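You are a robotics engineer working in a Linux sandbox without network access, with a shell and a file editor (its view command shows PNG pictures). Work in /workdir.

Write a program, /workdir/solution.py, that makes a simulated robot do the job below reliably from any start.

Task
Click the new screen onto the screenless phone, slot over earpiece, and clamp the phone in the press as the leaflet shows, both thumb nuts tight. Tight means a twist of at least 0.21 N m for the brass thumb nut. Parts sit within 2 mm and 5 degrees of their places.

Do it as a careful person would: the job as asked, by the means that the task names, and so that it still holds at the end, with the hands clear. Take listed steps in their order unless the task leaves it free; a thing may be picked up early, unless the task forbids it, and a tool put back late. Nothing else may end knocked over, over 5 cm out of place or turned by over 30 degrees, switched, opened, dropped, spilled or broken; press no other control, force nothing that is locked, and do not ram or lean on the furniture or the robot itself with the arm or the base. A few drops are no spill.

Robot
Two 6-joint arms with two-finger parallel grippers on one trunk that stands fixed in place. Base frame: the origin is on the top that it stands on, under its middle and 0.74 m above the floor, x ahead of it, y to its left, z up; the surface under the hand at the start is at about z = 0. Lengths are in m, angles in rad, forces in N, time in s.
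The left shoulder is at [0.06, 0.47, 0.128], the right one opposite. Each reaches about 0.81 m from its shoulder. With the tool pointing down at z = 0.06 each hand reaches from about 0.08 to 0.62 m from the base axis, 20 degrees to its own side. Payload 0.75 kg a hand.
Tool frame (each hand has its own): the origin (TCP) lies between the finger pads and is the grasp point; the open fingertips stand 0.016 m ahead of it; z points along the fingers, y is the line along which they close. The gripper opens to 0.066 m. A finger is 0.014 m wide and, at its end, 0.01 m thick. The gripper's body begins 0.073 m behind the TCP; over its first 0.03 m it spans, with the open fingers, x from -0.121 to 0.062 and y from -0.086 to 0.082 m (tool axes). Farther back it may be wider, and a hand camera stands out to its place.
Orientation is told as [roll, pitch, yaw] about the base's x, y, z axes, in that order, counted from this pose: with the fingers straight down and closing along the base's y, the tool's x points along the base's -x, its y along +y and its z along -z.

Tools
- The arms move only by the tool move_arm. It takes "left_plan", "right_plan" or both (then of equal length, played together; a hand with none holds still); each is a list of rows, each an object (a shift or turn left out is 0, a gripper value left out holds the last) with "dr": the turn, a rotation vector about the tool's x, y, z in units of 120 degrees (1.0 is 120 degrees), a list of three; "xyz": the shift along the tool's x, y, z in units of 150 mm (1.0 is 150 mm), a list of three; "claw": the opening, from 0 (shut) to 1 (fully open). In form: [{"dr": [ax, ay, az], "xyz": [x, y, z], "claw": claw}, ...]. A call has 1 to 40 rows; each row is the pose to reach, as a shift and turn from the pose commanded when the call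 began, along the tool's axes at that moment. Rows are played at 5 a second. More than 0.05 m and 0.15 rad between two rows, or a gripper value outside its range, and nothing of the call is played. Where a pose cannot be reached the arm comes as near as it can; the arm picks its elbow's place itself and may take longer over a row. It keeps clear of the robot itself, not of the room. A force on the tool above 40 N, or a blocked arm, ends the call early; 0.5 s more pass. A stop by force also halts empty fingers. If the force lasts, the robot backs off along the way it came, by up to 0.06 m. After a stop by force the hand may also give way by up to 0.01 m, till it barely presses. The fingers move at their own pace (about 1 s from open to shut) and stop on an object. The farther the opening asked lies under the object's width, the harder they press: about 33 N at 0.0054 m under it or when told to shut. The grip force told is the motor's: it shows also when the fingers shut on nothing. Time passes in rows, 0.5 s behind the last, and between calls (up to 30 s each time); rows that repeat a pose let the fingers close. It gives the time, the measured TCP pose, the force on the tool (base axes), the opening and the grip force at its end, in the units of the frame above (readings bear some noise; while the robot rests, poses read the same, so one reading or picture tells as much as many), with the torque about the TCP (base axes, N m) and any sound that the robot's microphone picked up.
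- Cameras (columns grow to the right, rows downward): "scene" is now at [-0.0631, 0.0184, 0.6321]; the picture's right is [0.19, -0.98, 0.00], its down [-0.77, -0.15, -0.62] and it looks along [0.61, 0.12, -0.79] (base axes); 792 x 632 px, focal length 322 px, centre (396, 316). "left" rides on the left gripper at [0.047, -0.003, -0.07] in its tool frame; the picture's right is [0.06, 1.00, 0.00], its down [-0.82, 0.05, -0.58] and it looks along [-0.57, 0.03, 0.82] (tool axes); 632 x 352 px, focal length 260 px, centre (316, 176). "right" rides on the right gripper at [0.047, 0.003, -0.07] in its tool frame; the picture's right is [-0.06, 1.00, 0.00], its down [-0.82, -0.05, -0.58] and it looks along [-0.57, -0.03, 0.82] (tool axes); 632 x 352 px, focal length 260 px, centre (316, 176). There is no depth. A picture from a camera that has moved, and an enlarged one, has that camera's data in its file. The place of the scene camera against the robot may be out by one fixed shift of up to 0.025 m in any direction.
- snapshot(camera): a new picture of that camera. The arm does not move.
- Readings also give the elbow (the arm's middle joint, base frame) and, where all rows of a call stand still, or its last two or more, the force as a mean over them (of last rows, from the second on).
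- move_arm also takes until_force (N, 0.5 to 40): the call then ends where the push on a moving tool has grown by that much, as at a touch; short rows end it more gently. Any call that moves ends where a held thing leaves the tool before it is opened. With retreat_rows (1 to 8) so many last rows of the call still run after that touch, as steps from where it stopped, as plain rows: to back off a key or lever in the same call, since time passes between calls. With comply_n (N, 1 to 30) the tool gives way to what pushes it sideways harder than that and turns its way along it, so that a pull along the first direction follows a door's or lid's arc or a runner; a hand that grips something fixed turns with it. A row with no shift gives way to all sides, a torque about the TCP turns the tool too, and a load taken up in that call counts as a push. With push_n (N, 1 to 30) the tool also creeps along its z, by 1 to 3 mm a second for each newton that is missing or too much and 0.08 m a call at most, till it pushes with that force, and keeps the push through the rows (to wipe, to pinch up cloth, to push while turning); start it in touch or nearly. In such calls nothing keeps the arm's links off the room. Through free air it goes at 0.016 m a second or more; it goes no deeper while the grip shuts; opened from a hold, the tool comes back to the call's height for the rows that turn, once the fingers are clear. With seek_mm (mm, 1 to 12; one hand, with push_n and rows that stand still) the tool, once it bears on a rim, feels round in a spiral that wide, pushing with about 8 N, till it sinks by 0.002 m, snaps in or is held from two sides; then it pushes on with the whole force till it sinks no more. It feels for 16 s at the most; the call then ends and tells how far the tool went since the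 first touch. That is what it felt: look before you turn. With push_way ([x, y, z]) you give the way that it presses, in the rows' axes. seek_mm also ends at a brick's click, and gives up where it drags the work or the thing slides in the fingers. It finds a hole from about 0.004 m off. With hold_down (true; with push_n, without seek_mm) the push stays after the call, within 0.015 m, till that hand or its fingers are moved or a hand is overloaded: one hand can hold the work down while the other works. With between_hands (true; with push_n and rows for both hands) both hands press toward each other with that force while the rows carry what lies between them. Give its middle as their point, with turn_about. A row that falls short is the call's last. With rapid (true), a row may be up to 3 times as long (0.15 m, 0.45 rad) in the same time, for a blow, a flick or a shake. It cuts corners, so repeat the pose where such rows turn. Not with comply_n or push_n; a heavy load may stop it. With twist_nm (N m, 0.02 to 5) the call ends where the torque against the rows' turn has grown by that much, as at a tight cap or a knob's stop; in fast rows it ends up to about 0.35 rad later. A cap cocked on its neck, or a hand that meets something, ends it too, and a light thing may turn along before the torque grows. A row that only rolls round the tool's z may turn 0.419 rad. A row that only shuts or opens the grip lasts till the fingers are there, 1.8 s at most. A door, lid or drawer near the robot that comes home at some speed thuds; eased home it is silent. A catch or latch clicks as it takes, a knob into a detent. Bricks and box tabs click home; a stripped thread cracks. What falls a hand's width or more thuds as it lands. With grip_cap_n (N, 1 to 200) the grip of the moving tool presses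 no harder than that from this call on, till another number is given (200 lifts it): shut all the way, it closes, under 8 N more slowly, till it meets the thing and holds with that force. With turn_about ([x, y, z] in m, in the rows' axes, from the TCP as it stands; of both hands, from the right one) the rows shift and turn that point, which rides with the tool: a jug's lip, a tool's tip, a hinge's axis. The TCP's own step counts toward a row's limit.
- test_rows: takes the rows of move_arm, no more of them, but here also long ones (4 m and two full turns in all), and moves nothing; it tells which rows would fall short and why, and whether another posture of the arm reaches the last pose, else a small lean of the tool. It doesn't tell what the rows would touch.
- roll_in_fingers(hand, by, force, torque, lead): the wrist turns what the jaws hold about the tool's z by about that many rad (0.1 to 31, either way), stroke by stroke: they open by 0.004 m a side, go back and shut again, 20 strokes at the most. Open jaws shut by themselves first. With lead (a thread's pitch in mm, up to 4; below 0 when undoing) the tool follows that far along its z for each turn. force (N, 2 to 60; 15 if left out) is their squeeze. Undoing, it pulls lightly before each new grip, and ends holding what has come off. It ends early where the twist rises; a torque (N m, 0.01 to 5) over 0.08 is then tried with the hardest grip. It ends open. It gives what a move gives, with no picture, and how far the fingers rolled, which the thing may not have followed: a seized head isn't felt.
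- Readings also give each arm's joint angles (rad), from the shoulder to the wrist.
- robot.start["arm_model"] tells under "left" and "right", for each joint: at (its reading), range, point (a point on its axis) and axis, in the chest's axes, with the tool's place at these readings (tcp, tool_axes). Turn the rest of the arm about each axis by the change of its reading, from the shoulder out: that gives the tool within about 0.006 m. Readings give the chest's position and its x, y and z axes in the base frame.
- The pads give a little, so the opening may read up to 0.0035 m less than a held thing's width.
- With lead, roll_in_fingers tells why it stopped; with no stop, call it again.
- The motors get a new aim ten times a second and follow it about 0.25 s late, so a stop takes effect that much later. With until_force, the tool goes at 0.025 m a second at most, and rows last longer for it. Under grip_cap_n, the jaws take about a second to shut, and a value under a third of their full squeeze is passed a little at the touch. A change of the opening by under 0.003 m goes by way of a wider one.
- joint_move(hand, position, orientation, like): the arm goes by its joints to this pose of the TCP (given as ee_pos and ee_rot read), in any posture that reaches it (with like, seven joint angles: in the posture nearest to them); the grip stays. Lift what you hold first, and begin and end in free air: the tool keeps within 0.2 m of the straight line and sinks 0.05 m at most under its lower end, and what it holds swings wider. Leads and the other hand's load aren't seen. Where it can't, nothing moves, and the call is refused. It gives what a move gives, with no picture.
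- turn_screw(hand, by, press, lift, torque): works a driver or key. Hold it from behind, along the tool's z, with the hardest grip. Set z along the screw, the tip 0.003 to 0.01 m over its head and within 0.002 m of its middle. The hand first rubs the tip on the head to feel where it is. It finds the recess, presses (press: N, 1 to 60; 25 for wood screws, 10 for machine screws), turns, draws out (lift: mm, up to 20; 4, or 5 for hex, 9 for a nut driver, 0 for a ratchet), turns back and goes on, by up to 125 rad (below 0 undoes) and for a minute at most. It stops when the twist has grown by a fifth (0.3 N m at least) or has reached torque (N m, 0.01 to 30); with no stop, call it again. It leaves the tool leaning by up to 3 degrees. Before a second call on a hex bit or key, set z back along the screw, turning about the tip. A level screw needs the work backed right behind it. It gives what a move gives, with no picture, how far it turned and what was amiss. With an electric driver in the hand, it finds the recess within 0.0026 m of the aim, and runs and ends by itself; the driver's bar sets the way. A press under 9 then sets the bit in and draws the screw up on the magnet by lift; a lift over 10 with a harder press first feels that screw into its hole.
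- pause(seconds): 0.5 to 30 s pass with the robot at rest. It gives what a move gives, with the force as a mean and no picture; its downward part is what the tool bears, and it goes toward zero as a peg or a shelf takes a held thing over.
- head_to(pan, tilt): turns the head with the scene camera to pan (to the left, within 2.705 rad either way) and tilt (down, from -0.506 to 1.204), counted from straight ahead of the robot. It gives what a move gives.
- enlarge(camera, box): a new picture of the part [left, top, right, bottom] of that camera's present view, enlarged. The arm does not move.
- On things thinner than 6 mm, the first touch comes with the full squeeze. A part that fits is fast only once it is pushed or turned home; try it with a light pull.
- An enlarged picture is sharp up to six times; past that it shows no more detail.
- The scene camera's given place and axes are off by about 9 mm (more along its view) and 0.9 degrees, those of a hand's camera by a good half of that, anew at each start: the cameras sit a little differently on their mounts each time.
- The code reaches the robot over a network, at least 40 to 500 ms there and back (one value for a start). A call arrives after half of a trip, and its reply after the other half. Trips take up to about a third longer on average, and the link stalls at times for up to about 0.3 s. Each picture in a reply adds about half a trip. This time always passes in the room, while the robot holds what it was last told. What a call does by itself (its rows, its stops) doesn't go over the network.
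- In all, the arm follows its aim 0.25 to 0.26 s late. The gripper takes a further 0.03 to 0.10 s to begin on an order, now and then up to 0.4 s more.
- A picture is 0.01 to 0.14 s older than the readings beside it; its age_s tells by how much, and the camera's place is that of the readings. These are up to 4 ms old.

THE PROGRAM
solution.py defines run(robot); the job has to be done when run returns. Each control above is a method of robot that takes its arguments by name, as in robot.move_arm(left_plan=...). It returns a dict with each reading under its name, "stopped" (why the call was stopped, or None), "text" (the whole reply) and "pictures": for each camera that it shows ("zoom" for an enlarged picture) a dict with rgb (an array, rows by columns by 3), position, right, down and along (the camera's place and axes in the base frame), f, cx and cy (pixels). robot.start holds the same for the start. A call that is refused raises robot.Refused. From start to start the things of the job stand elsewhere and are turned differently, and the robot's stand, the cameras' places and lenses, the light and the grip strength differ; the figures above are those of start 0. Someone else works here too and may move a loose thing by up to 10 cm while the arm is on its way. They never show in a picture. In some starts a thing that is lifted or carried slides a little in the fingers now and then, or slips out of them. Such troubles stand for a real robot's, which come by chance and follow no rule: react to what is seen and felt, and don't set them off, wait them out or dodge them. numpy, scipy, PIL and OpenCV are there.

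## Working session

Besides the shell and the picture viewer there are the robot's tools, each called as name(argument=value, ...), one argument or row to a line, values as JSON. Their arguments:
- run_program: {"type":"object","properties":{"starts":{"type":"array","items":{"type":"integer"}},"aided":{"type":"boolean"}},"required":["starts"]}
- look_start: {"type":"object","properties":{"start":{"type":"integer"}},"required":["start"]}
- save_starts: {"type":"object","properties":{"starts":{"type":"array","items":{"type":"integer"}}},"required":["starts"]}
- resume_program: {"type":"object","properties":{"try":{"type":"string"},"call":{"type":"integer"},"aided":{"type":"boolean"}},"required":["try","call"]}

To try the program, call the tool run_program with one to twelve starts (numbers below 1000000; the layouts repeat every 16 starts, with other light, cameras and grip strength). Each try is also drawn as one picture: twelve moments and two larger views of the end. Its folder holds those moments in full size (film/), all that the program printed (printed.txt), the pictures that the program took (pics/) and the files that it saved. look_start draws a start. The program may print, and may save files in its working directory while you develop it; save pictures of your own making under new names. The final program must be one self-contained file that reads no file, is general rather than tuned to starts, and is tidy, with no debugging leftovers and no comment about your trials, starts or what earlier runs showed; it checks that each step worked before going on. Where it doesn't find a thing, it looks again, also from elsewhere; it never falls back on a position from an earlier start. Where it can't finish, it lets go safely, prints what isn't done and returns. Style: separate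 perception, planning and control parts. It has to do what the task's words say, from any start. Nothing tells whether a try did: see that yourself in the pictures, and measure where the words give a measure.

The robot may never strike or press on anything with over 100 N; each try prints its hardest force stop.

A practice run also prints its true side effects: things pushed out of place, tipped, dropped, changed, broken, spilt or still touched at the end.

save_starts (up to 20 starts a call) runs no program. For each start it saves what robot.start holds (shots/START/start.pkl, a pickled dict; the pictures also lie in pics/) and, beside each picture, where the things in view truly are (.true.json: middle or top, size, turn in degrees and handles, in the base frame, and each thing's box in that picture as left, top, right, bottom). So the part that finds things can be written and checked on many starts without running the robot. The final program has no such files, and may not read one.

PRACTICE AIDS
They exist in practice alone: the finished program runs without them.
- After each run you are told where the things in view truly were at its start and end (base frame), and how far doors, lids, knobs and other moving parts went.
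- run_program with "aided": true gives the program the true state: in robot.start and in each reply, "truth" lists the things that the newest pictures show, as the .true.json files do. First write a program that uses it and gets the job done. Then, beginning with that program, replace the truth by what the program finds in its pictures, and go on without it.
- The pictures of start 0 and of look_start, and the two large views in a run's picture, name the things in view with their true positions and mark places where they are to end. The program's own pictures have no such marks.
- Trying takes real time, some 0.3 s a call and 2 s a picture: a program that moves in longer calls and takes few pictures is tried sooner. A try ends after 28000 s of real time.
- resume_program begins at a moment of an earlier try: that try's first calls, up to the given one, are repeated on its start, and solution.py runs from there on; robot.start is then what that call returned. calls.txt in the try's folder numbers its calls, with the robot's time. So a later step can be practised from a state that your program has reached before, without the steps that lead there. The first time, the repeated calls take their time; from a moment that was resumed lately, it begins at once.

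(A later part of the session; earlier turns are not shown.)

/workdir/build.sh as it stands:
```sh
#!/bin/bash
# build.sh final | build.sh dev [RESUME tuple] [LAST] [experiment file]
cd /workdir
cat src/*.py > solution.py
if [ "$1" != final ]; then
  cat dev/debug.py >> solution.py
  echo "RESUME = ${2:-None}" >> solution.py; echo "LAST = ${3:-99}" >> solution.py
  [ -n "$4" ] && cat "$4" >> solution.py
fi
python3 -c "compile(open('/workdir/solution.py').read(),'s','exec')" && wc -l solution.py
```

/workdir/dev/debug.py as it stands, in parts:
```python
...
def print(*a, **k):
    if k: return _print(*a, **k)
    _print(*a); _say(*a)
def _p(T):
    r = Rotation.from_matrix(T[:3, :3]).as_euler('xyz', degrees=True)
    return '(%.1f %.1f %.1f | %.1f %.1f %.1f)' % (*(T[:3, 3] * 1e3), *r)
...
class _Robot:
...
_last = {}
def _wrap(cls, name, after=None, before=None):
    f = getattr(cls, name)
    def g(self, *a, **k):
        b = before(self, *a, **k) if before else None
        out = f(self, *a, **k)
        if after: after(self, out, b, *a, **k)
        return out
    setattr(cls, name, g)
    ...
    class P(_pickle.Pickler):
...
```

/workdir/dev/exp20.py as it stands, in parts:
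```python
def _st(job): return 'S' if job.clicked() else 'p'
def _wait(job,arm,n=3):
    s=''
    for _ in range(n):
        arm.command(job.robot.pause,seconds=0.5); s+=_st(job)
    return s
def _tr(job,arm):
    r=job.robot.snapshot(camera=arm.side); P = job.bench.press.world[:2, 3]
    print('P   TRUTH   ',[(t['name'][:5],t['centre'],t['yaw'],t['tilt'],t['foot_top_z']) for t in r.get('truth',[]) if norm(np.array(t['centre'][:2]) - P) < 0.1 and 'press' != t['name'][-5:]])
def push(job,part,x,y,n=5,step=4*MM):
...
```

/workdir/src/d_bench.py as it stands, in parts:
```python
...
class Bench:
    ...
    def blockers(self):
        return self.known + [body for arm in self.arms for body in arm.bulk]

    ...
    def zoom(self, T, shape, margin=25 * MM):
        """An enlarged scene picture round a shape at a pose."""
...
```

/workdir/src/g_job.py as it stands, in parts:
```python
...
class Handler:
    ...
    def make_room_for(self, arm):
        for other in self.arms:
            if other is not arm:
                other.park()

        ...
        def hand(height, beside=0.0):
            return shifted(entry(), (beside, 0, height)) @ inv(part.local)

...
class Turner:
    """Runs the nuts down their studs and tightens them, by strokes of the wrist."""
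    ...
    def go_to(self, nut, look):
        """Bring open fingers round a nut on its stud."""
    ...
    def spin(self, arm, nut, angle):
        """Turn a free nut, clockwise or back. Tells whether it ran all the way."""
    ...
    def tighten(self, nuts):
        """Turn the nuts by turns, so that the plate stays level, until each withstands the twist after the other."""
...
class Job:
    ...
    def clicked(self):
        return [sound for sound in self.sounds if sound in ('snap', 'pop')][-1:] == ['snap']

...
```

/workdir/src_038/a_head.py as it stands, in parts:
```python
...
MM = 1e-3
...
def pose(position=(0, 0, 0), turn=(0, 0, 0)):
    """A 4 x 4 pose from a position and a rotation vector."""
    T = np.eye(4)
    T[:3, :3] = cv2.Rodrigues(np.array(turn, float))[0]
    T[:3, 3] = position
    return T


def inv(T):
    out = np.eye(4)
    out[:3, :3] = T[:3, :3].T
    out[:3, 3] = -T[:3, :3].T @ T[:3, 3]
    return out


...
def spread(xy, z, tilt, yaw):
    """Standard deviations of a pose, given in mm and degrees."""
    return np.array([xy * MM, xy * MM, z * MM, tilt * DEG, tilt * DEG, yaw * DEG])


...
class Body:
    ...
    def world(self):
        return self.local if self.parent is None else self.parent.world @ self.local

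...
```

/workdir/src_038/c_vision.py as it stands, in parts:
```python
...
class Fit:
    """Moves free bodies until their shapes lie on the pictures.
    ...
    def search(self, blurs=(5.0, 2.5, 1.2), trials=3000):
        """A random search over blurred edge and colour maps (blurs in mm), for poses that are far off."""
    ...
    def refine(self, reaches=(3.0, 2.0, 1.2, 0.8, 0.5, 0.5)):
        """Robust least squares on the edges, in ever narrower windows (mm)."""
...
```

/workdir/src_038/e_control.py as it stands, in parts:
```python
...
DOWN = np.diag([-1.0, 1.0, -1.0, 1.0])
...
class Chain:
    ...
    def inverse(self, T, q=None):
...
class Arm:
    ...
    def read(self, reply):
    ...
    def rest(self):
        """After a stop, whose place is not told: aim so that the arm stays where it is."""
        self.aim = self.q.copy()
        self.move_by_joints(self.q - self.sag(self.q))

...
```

View /tmp/a.png

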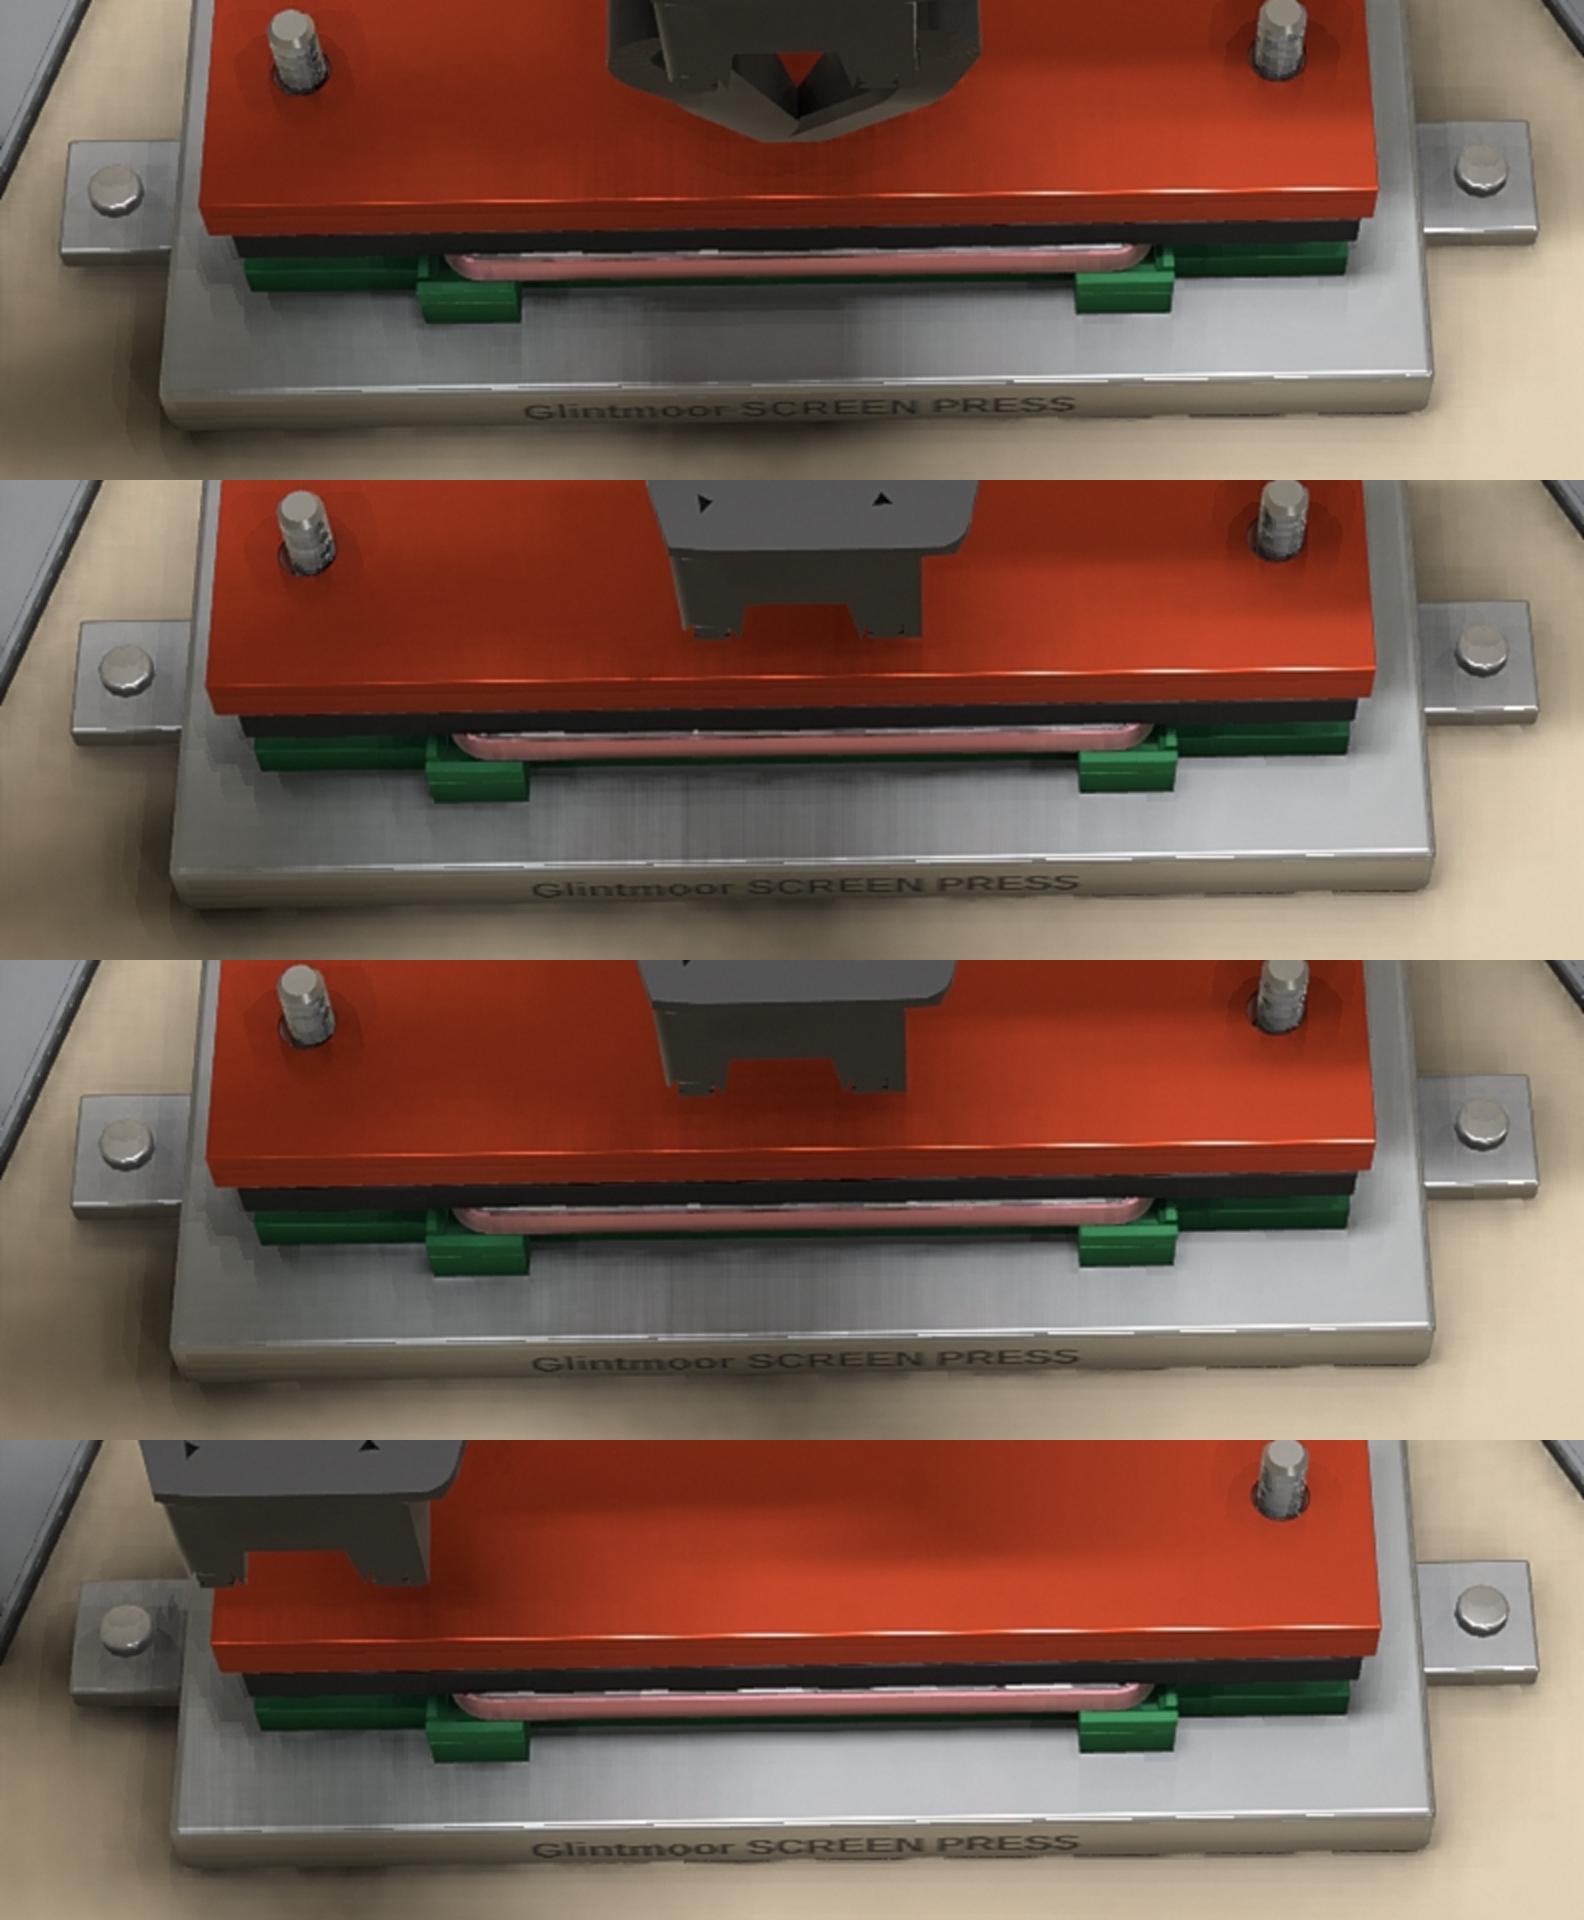

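```bash
cd /workdir; sed '/^def experiment/,$d' dev/exp20.py > dev/pushlib.py; cp dev/pushlib.py dev/exp21.py; cat >> dev/exp21.py <<'EOF'
def _plate(job,tag):
    b=job.bench; out=[]
    far=b.zoom(b.press.world,b.press.shape,10*MM)
    Fit([(far,x) for x in b.stack],{b.scene:spread(.2,.2,.03,.03),b.plate:spread(1,1,.5,.3),b.pad:spread(1,1,.5,.3)},b.blockers()).refine((1.5,1,.6,.5,.5))
    print('P   ',tag,_st(job),'plate',_p(inv(b.press.world)@b.plate.world),'pad',_p(inv(b.press.world)@b.pad.world))
def experiment(job):
    b=job.bench; job.sounds[:]=['pop']
    for a in job.arms:
        a.read(job.robot.start)
    for a in job.arms:
        if a.hand.world[2,3]<0.15: a.rest(); a.parked=False
        else: a.aim=a.chain.inverse(pose((0.3, a.chain.shoulder[1], 0.22)) @ DOWN); a.parked=True
    print('P start',_wait(job,job.arms[0],4)); job.handler.make_room_for(None); _plate(job,'start'); _tr(job,job.arms[0])
    for x,y in ((0,0),(40,0),(0,0),(-40,0),(0,0)):
        arm=push(job,b.plate,x,y,n=4); _plate(job,'after')
EOF
./build.sh dev "('040_start108',8,358)" 99 dev/exp21.py
```

```text
2457 solution.py
```

resume_program(
  try="040_start108",
  call=358,
  aided=true,
)

```text
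start 108: the program ran to its end; ended at 933 s after 129 calls; force stops 0; side effects: none; picture: runs/042_start108/film.png
truly, at the start (base frame, m): green phone mould middle [0.182, 0.28, 0.014], turned 62.0 degrees; screenless pink phone middle [0.221, -0.282, 0.018], turned -62.0 degrees; black press pad middle [0.318, 0.263, 0.018], turned -107.0 degrees; red pressure plate middle [0.397, 0.239, 0.019], turned -107.0 degrees; new white screen middle [0.297, -0.242, 0.015], turned -62.0 degrees; brass thumb nut middle [0.414, -0.282, 0.012], turned 45.0 degrees; brass thumb nut middle [0.31, -0.342, 0.012], turned 93.0 degrees; grey screen mat middle [0.301, -0.265, 0.007], turned -62.0 degrees; grey press mat middle [0.316, 0.264, 0.007], turned -107.0 degrees; screen press leaflet middle [0.61, 0.027, 0.133], turned -90.0 degrees
truly, at the end (base frame, m): green phone mould middle [0.269, 0.01, 0.02], turned 90.0 degrees; screenless pink phone middle [0.27, 0.01, 0.025], turned -90.0 degrees; black press pad middle [0.27, 0.009, 0.033], turned -90.0 degrees; red pressure plate middle [0.271, 0.009, 0.042], turned -90.0 degrees; new white screen middle [0.27, 0.01, 0.028], turned -90.0 degrees; brass thumb nut middle [0.27, 0.094, 0.055], turned -143.0 degrees; brass thumb nut middle [0.27, -0.074, 0.055], turned 108.0 degrees; grey press mat middle [0.316, 0.263, 0.007], turned -107.0 degrees; grey screen mat middle [0.301, -0.265, 0.007], turned -62.0 degrees; screen press leaflet middle [0.61, 0.027, 0.133], turned -90.0 degrees
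P start pppp
P    start p plate (-0.8 -0.1 36.9 | -1.1 0.2 -179.9) pad (-0.7 -0.4 29.4 | -0.5 -0.0 -179.3)
P   TRUTH    [('green', [0.269, 0.01, 0.02], 90.0, 0, [0.014, 0.026]), ('scree', [0.27, 0.01, 0.025], -90.0, 0, [0.022, 0.029]), ('black', [0.27, 0.009, 0.033], -90.0, 0, [0.029, 0.037]), ('red p', [0.27, 0.009, 0.042], -90.0, 0, [0.037, 0.047]), ('new w', [0.27, 0.01, 0.028], -90.0, 0, [0.027, 0.029]), ('brass', [0.27, 0.094, 0.055], -144.0, 0, [0.047, 0.063]), ('brass', [0.27, -0.074, 0.055], 108.0, 0, [0.047, 0.063])]
P push plate 0 0 p 50.1/4.4:ppp 50.1/8.1:ppp 50.0/10.9:ppp 49.9/19.8:Spp 50.0/8.7:ppS up pppp tip [-0.78 -0.59 49.4 ]
P    after p plate (-0.9 -0.4 36.6 | -1.2 -0.0 -179.9) pad (-0.7 -0.9 29.5 | -0.6 -0.1 -179.3)
P push plate 40 0 p 48.4/1.7:ppp 48.1/10.4:ppp 48.0/11.8:ppp 47.9/14.2:ppp 48.2/7.2:ppp up pppp tip [-39.87  -1.21  47.5 ]
P    after p plate (-0.7 -0.4 36.7 | -1.1 -0.4 179.9) pad (-0.7 -0.6 29.5 | -0.6 -0.2 -179.2)
P push plate 0 0 p 50.0/7.3:pSp 49.8/8.2:ppp 49.7/11.7:ppp 49.7/16.9:ppp 49.9/8.4:ppp up pppp tip [-0.83 -0.44 49.23]
P    after p plate (-0.8 -0.6 36.6 | -1.2 -0.1 -179.9) pad (-0.7 -0.8 29.6 | -0.7 -0.2 -179.2)
P push plate -40 0 p 49.4/3.3:ppp 49.3/8.7:ppp 49.3/13.7:ppp 49.3/18.6:ppp 49.3/11.7:ppp up pppp tip [38.92 -0.83 48.59]
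P    after p plate (-0.9 -0.7 36.6 | -1.2 -0.1 -179.9) pad (-0.7 -0.8 29.6 | -0.8 -0.2 -179.3)
P push plate 0 0 p 49.9/4.7:ppp 49.9/8.0:ppp 49.7/12.0:ppp 49.8/16.5:ppp 49.9/10.2:ppp up pppp tip [-1.06 -1.05 49.22]
P    after p plate (-0.9 -0.8 36.5 | -1.2 -0.0 -179.8) pad (-0.7 -0.8 29.6 | -0.9 -0.1 -179.3)
SOUNDS ['pop', 'snap', 'pop', 'snap', 'pop', 'snap', 'pop'] calls 487 real 732
```

```bash
cd /workdir; sed '/^def experiment/,$d' dev/exp21.py > dev/pushlib.py; cp dev/pushlib.py dev/exp22.py; cat >> dev/exp22.py <<'EOF'
def _wake(job):
    for a in job.arms:
        a.read(job.robot.start)
    for a in job.arms:
        if a.hand.world[2,3]<0.15: a.rest(); a.parked=False
        else: a.aim=a.chain.inverse(pose((0.3, a.chain.shoulder[1], 0.22)) @ DOWN); a.parked=True
_wrap(Turner, 'turn_on', lambda s, o, b, nut, *a, **k: _seq.append('%d:%.2f%s'%(s.bench.nuts.index(nut),o,_st(_last['job']))))
_seq=[]
def experiment(job):
    b=job.bench; job.sounds[:]=['pop']; _wake(job); t=job.turner
    nuts=[x for x in reversed(b.stack) if x in b.nuts]
    for cycle in range(4):
        s=''
        for nut in nuts:
            arm=t.go_to(nut,False); t.spin(arm,nut,-3.0); s+=_st(job)
        print('P loosened',s,_wait(job,arm)); job.handler.make_room_for(None); _plate(job,'loose')
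        for _ in range(2):
            arm=push(job,b.plate,0,0,n=2,step=3.5*MM)
            if job.clicked(): break
        _plate(job,'pushed'); del _seq[:]
        Turner.LAPS=[1.0,1.3]+12*[0.6]+20*[1.6]
        t.tighten(nuts); print('P tightened',_seq,_wait(job,arm,4)); job.handler.make_room_for(None); _plate(job,'tight'); _tr(job,arm)
        nuts=nuts[::-1]
EOF
./build.sh dev "('040_start108',8,358)" 99 dev/exp22.py
```

```text
2470 solution.py
```

resume_program(
  try="040_start108",
  call=358,
  aided=true,
)

```text
start 108: the program ran to its end; ended at 2155 s after 694 calls; force stops 0; side effects: none; picture: runs/043_start108/film.png
truly, at the start (base frame, m): green phone mould middle [0.182, 0.28, 0.014], turned 62.0 degrees; screenless pink phone middle [0.221, -0.282, 0.018], turned -62.0 degrees; black press pad middle [0.318, 0.263, 0.018], turned -107.0 degrees; red pressure plate middle [0.397, 0.239, 0.019], turned -107.0 degrees; new white screen middle [0.297, -0.242, 0.015], turned -62.0 degrees; brass thumb nut middle [0.414, -0.282, 0.012], turned 45.0 degrees; brass thumb nut middle [0.31, -0.342, 0.012], turned 93.0 degrees; grey screen mat middle [0.301, -0.265, 0.007], turned -62.0 degrees; grey press mat middle [0.316, 0.264, 0.007], turned -107.0 degrees; screen press leaflet middle [0.61, 0.027, 0.133], turned -90.0 degrees
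truly, at the end (base frame, m): green phone mould middle [0.269, 0.01, 0.02], turned 90.0 degrees; screenless pink phone middle [0.27, 0.01, 0.025], turned -90.0 degrees; black press pad middle [0.27, 0.009, 0.033], turned -90.0 degrees; red pressure plate middle [0.27, 0.009, 0.042], turned -90.0 degrees; new white screen middle [0.27, 0.01, 0.028], turned -90.0 degrees; brass thumb nut middle [0.27, 0.094, 0.055], turned -134.0 degrees; brass thumb nut middle [0.27, -0.074, 0.055], turned 106.0 degrees; grey screen mat middle [0.301, -0.265, 0.007], turned -62.0 degrees; grey press mat middle [0.316, 0.263, 0.007], turned -107.0 degrees
.7 | -1.1 0.1 -179.7) pad (-0.7 -1.2 29.6 | -0.8 -0.5 -179.0)
P push plate 0 0 S 50.9/3.7:SSS 50.8/6.9:SSS 50.8/3.9:SSS up pppp tip [-1.13  0.4  50.16]
P push plate 0 0 S 50.8/3.1:SSS 50.8/7.3:SSS 50.8/5.3:SSS up pppp tip [-0.96 -0.19 50.15]
P    pushed p plate (-1.0 -0.3 37.5 | -1.1 0.3 -179.6) pad (-0.7 -1.8 29.8 | -0.8 -0.7 -179.0)
P tightened ['1:0.07p', '0:0.10p', '1:0.09p', '0:0.06p', '1:0.05p', '0:0.04p', '1:0.08p', '0:0.36p', '1:0.39p', '0:0.40p'] pppp
P    tight p plate (-0.9 -0.2 37.4 | -1.1 0.1 -179.6) pad (-0.7 -1.9 29.9 | -0.8 -0.9 -178.8)
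P   TRUTH    [('green', [0.269, 0.01, 0.02], 90.0, 0, [0.014, 0.026]), ('scree', [0.27, 0.01, 0.025], -90.0, 0, [0.022, 0.029]), ('black', [0.27, 0.009, 0.033], -90.0, 0, [0.029, 0.037]), ('red p', [0.27, 0.009, 0.042], -90.0, 0, [0.037, 0.047]), ('new w', [0.27, 0.01, 0.028], -90.0, 0, [0.027, 0.029]), ('brass', [0.27, 0.094, 0.055], -134.0, 0, [0.047, 0.063]), ('brass', [0.27, -0.074, 0.055], 106.0, 0, [0.047, 0.063])]
P loosened Sp ppp
P    loose p plate (-0.9 -0.2 37.8 | -1.1 0.2 -179.6) pad (-0.6 -2.2 30.0 | -0.9 -1.1 -178.7)
P push plate 0 0 p 51.3/0.5:pSS 50.8/5.1:SSS 50.5/3.9:SSS up pppp tip [-1.28 -0.42 49.86]
P push plate 0 0 S 50.7/5.9:SSS 50.7/7.3:SSS 50.7/4.4:SSS up pppp tip [-0.23  0.23 50.18]
P    pushed p plate (-1.0 -0.2 37.8 | -1.2 0.4 -179.5) pad (-0.6 -2.5 30.1 | -0.9 -1.1 -178.7)
P tightened ['0:0.02p', '1:0.04p', '0:0.11p', '1:0.05p', '0:0.09p', '1:0.07p', '0:0.14p', '1:0.07S', '0:0.35p', '1:0.35p', '0:0.40p'] pppp
P    tight p plate (-0.9 -0.2 37.8 | -1.1 0.2 -179.5) pad (-0.6 -2.6 30.2 | -0.9 -1.4 -178.6)
P   TRUTH    [('green', [0.269, 0.01, 0.02], 90.0, 0, [0.014, 0.026]), ('scree', [0.27, 0.01, 0.025], -90.0, 0, [0.022, 0.029]), ('black', [0.27, 0.009, 0.033], -90.0, 0, [0.029, 0.037]), ('red p', [0.27, 0.009, 0.042], -90.0, 0, [0.037, 0.047]), ('new w', [0.27, 0.01, 0.028], -90.0, 0, [0.027, 0.029]), ('brass', [0.27, 0.094, 0.055], -134.0, 0, [0.047, 0.063]), ('brass', [0.27, -0.074, 0.055], 106.0, 0, [0.047, 0.063])]
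SOUNDS ['pop', 'snap', 'pop', 'snap', 'pop', 'snap', 'pop', 'snap', 'pop', 'snap', 'pop', 'snap', 'pop', 'snap', 'pop', 'snap', 'pop', 'snap', 'pop', 'snap', 'pop', 'snap', 'pop', 'snap', 'pop', 'snap', 'pop', 'snap', 'pop', 'snap', 'pop', 'snap', 'pop', 'snap', 'pop', 'snap', 'pop', 'snap', 'pop', 'snap', 'pop', 'snap', 'pop', 'snap', 'pop', 'snap', 'pop', 'snap', 'pop', 'snap', 'pop', 'snap', 'pop', 'snap', 'pop', 'snap', 'pop', 'snap', 'pop'] calls 1052 real 1549
```

```bash
cd /workdir; grep -E "\] P " runs/043_start108/log.txt | grep -v TRUTH | cut -c1-200
```

```text
[380   50s] P loosened pp ppp
[383   58s] P    loose p plate (-0.8 -0.1 37.2 | -1.1 0.2 -180.0) pad (-0.7 -0.4 29.4 | -0.5 0.1 -179.4)
[400   91s] P push plate 0 0 S 50.3/1.6:pSS 50.2/6.2:SSS 50.3/2.2:SSS up pppp tip [-0.65 -0.46 49.66]
[415  124s] P push plate 0 0 S 50.2/5.5:SSS 50.2/7.1:SSS 50.2/4.5:SSS up pppp tip [-1.11 -0.58 49.48]
[416  126s] P    pushed p plate (-0.9 -0.5 36.8 | -1.1 0.3 -179.8) pad (-0.7 -0.9 29.5 | -0.6 0.0 -179.3)
[536  352s] P tightened ['1:0.02p', '0:0.08p', '1:0.06p', '0:0.07p', '1:0.02p', '0:0.10p', '1:0.04p', '0:0.08p', '1:0.55p', '0:0.40p', '1:0.35p'] pppp
[539  360s] P    tight p plate (-0.8 -0.3 37.0 | -1.1 0.1 -179.8) pad (-0.7 -0.8 29.5 | -0.6 -0.3 -179.1)
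[559  411s] P loosened Sp ppp
[562  419s] P    loose p plate (-0.8 -0.3 37.5 | -1.1 0.1 -179.8) pad (-0.7 -0.7 29.4 | -0.6 -0.1 -179.2)
[579  456s] P push plate 0 0 S 50.6/6.4:SSS 50.5/8.6:SSS 50.6/1.7:SSS up pppp tip [-0.95 -0.47 49.88]
[594  488s] P push plate 0 0 p 50.5/4.1:SSS 50.5/6.5:SSS 50.5/3.3:SSS up pppp tip [-1.38 -0.82 49.87]
[595  490s] P    pushed p plate (-0.9 -0.4 37.2 | -1.1 0.3 -179.7) pad (-0.7 -1.0 29.5 | -0.7 -0.2 -179.2)
[712  703s] P tightened ['0:0.06p', '1:0.06p', '0:0.08p', '1:0.07p', '0:0.09p', '1:0.04p', '0:0.11p', '1:0.06p', '0:0.35p', '1:0.38p', '0:0.38p'] pppp
[715  712s] P    tight p plate (-0.9 -0.2 37.2 | -1.1 0.0 -179.6) pad (-0.7 -1.0 29.5 | -0.7 -0.5 -179.0)
[734  760s] P loosened pp ppp
[737  768s] P    loose p plate (-0.9 -0.2 37.7 | -1.1 0.1 -179.7) pad (-0.7 -1.2 29.6 | -0.8 -0.5 -179.0)
[754  819s] P push plate 0 0 S 50.9/3.7:SSS 50.8/6.9:SSS 50.8/3.9:SSS up pppp tip [-1.13  0.4  50.16]
[769  856s] P push plate 0 0 S 50.8/3.1:SSS 50.8/7.3:SSS 50.8/5.3:SSS up pppp tip [-0.96 -0.19 50.15]
[770  857s] P    pushed p plate (-1.0 -0.3 37.5 | -1.1 0.3 -179.6) pad (-0.7 -1.8 29.8 | -0.8 -0.7 -179.0)
[875 1082s] P tightened ['1:0.07p', '0:0.10p', '1:0.09p', '0:0.06p', '1:0.05p', '0:0.04p', '1:0.08p', '0:0.36p', '1:0.39p', '0:0.40p'] pppp
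[878 1089s] P    tight p plate (-0.9 -0.2 37.4 | -1.1 0.1 -179.6) pad (-0.7 -1.9 29.9 | -0.8 -0.9 -178.8)
[896 1147s] P loosened Sp ppp
[899 1160s] P    loose p plate (-0.9 -0.2 37.8 | -1.1 0.2 -179.6) pad (-0.6 -2.2 30.0 | -0.9 -1.1 -178.7)
[916 1213s] P push plate 0 0 p 51.3/0.5:pSS 50.8/5.1:SSS 50.5/3.9:SSS up pppp tip [-1.28 -0.42 49.86]
[931 1250s] P push plate 0 0 S 50.7/5.9:SSS 50.7/7.3:SSS 50.7/4.4:SSS up pppp tip [-0.23  0.23 50.18]
[932 1252s] P    pushed p plate (-1.0 -0.2 37.8 | -1.2 0.4 -179.5) pad (-0.6 -2.5 30.1 | -0.9 -1.1 -178.7)
[1048 1539s] P tightened ['0:0.02p', '1:0.04p', '0:0.11p', '1:0.05p', '0:0.09p', '1:0.07p', '0:0.14p', '1:0.07S', '0:0.35p', '1:0.35p', '0:0.40p'] pppp
[1051 1547s] P    tight p plate (-0.9 -0.2 37.8 | -1.1 0.2 -179.5) pad (-0.6 -2.6 30.2 | -0.9 -1.4 -178.6)
```

```bash
cd /workdir; python3 - <<'EOF'
import re,glob
for f in sorted(glob.glob('runs/*/log.txt')):
    L=open(f).read().split('\n'); step=None; ev=[]; P={}
    for i,l in enumerate(L):
        m=re.search(r'=== step (\d)',l)
        if m: step=m.group(1)
        m=re.search(r"heard: ([a-z, ]*)",l)
        if m and step: ev.append(step+m.group(1)[0])
        m=re.search(r'stack (\w+) True',l)
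        if m and 'in press' in L[i+2]: P[m.group(1)]=re.search(r'in press \((.*?)\)',L[i+2]).group(1)
    if 'plate' in P and ev:
        print(f.split('/')[1], ' '.join(ev)[:40].ljust(40), *['%s[%s]'%(k[:3],P.get(k)) for k in ('mould','screen','pad','plate')])
EOF
```

```text
035_start12 4s                                       mou[-0.1 -0.2 13.9 | -0.4 0.1 -179.9] scr[-0.6 0.1 27.6 | 0.2 0.7 -179.7] pad[0.0 0.4 29.6 | -1.0 0.2 179.9] pla[0.1 0.1 36.9 | -1.4 -0.0 -180.0]
036_start10 4s                                       mou[-0.7 -0.4 13.9 | 0.5 0.0 179.7] scr[-0.9 -0.6 27.6 | 0.9 0.2 179.6] pad[-0.1 -0.2 29.3 | 0.1 0.0 179.6] pla[-0.5 -0.6 37.0 | -0.2 -0.0 179.8]
036_start9 4s 7p                                    mou[-0.0 -0.6 13.7 | 0.4 -0.2 0.1] scr[-0.9 -0.7 27.6 | 0.0 0.3 -179.9] pad[-0.6 -0.6 29.1 | 0.8 -0.2 -0.1] pla[-0.9 -0.5 37.0 | 1.1 -0.4 -0.1]
038_start11 4s                                       mou[0.7 0.7 13.9 | 0.5 0.0 -0.1] scr[0.5 0.9 27.8 | -0.1 0.2 -179.9] pad[0.2 -0.6 29.2 | -0.8 0.0 -180.0] pla[0.6 0.4 37.3 | -1.4 0.0 179.8]
038_start13 4s 7p 7s 8p 8s 8p 8s                     mou[0.2 -0.1 13.8 | -0.1 0.1 179.8] scr[-1.0 1.1 27.8 | 0.2 0.4 -179.4] pad[0.1 -0.8 29.3 | -0.3 0.1 179.9] pla[0.0 -0.2 37.4 | -1.2 0.2 179.8]
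038_start14 4s 8p 8s 8p 8s 8p 8s                     mou[-0.1 -0.1 13.9 | -0.4 -0.0 180.0] scr[-0.4 0.2 28.1 | -0.1 0.0 -180.0] pad[0.1 0.1 29.7 | -0.9 0.1 179.8] pla[-0.5 -0.4 37.5 | -1.3 0.1 179.9]
038_start15 4s 7p 7s                                 mou[-0.5 0.0 14.0 | -0.3 0.1 179.8] scr[-1.1 0.4 28.0 | -0.1 0.3 179.8] pad[-0.1 0.1 29.6 | -0.8 0.2 179.8] pla[-0.7 0.2 37.4 | -1.2 0.1 179.8]
040_start104 4s 4p 4s 4p 4s 8p 8s 8p 8s               mou[-0.1 0.4 14.1 | -0.8 0.1 179.8] scr[-1.3 1.0 27.6 | -0.4 -0.0 179.8] pad[-0.1 0.1 29.2 | -1.2 -0.1 -179.9] pla[0.6 -0.6 37.4 | -1.5 0.2 180.0]
040_start108 4s 7p 8s 8p                              mou[0.2 0.6 13.8 | -0.1 0.0 179.9] scr[-0.2 0.6 27.7 | 0.2 0.3 179.9] pad[-0.6 -0.4 29.5 | -0.5 0.2 -179.8] pla[-0.5 0.5 37.4 | -1.1 0.0 -180.0]
040_start112 4s                                       mou[-0.3 0.5 13.9 | -0.2 0.1 179.9] scr[0.2 1.1 28.3 | 0.1 0.3 179.9] pad[0.3 0.1 29.4 | -0.5 0.2 180.0] pla[-0.1 0.7 37.4 | -1.1 0.0 180.0]
040_start113 4s 4p 4s                                 mou[-0.6 0.5 14.0 | -0.3 0.1 180.0] scr[-0.9 0.4 27.6 | -0.0 0.2 -179.6] pad[-0.5 -0.4 29.4 | -0.7 0.1 179.9] pla[-0.6 -0.4 37.5 | -1.2 0.0 179.9]
040_start114 4s                                       mou[0.7 0.4 14.0 | 0.3 0.0 0.2] scr[0.9 0.9 28.2 | -0.2 -0.2 179.9] pad[-0.4 -0.4 29.8 | -0.8 0.0 180.0] pla[-0.7 -0.5 37.2 | -1.4 -0.1 -179.9]
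040_start115 4s                                       mou[-0.0 -0.7 13.8 | -0.3 0.0 180.0] scr[0.3 -0.7 27.2 | 0.2 0.0 179.9] pad[0.5 0.5 29.3 | -0.6 -0.0 -180.0] pla[0.4 0.4 37.3 | -1.1 0.2 -179.9]
040_start116 4s                                       mou[-0.7 -0.5 13.8 | -0.2 -0.0 -179.9] scr[-0.9 -0.6 27.4 | 0.2 0.2 -179.7] pad[-0.7 -0.5 13.8 | 0.0 0.0 0.1] pla[0.3 -0.3 29.4 | -1.0 0.0 180.0]
040_start117 4s 6p 6s 6p 6s 6p 6s 6p 6s 7p 8s 8p 8s 8 mou[0.2 0.6 15.5 | -1.2 0.1 179.7] scr[-0.2 0.6 28.9 | -0.8 -0.1 -179.7] pad[-0.9 -0.7 30.3 | 1.3 -0.4 0.3] pla[-0.6 1.5 37.2 | 0.5 -1.0 -1.0]
```

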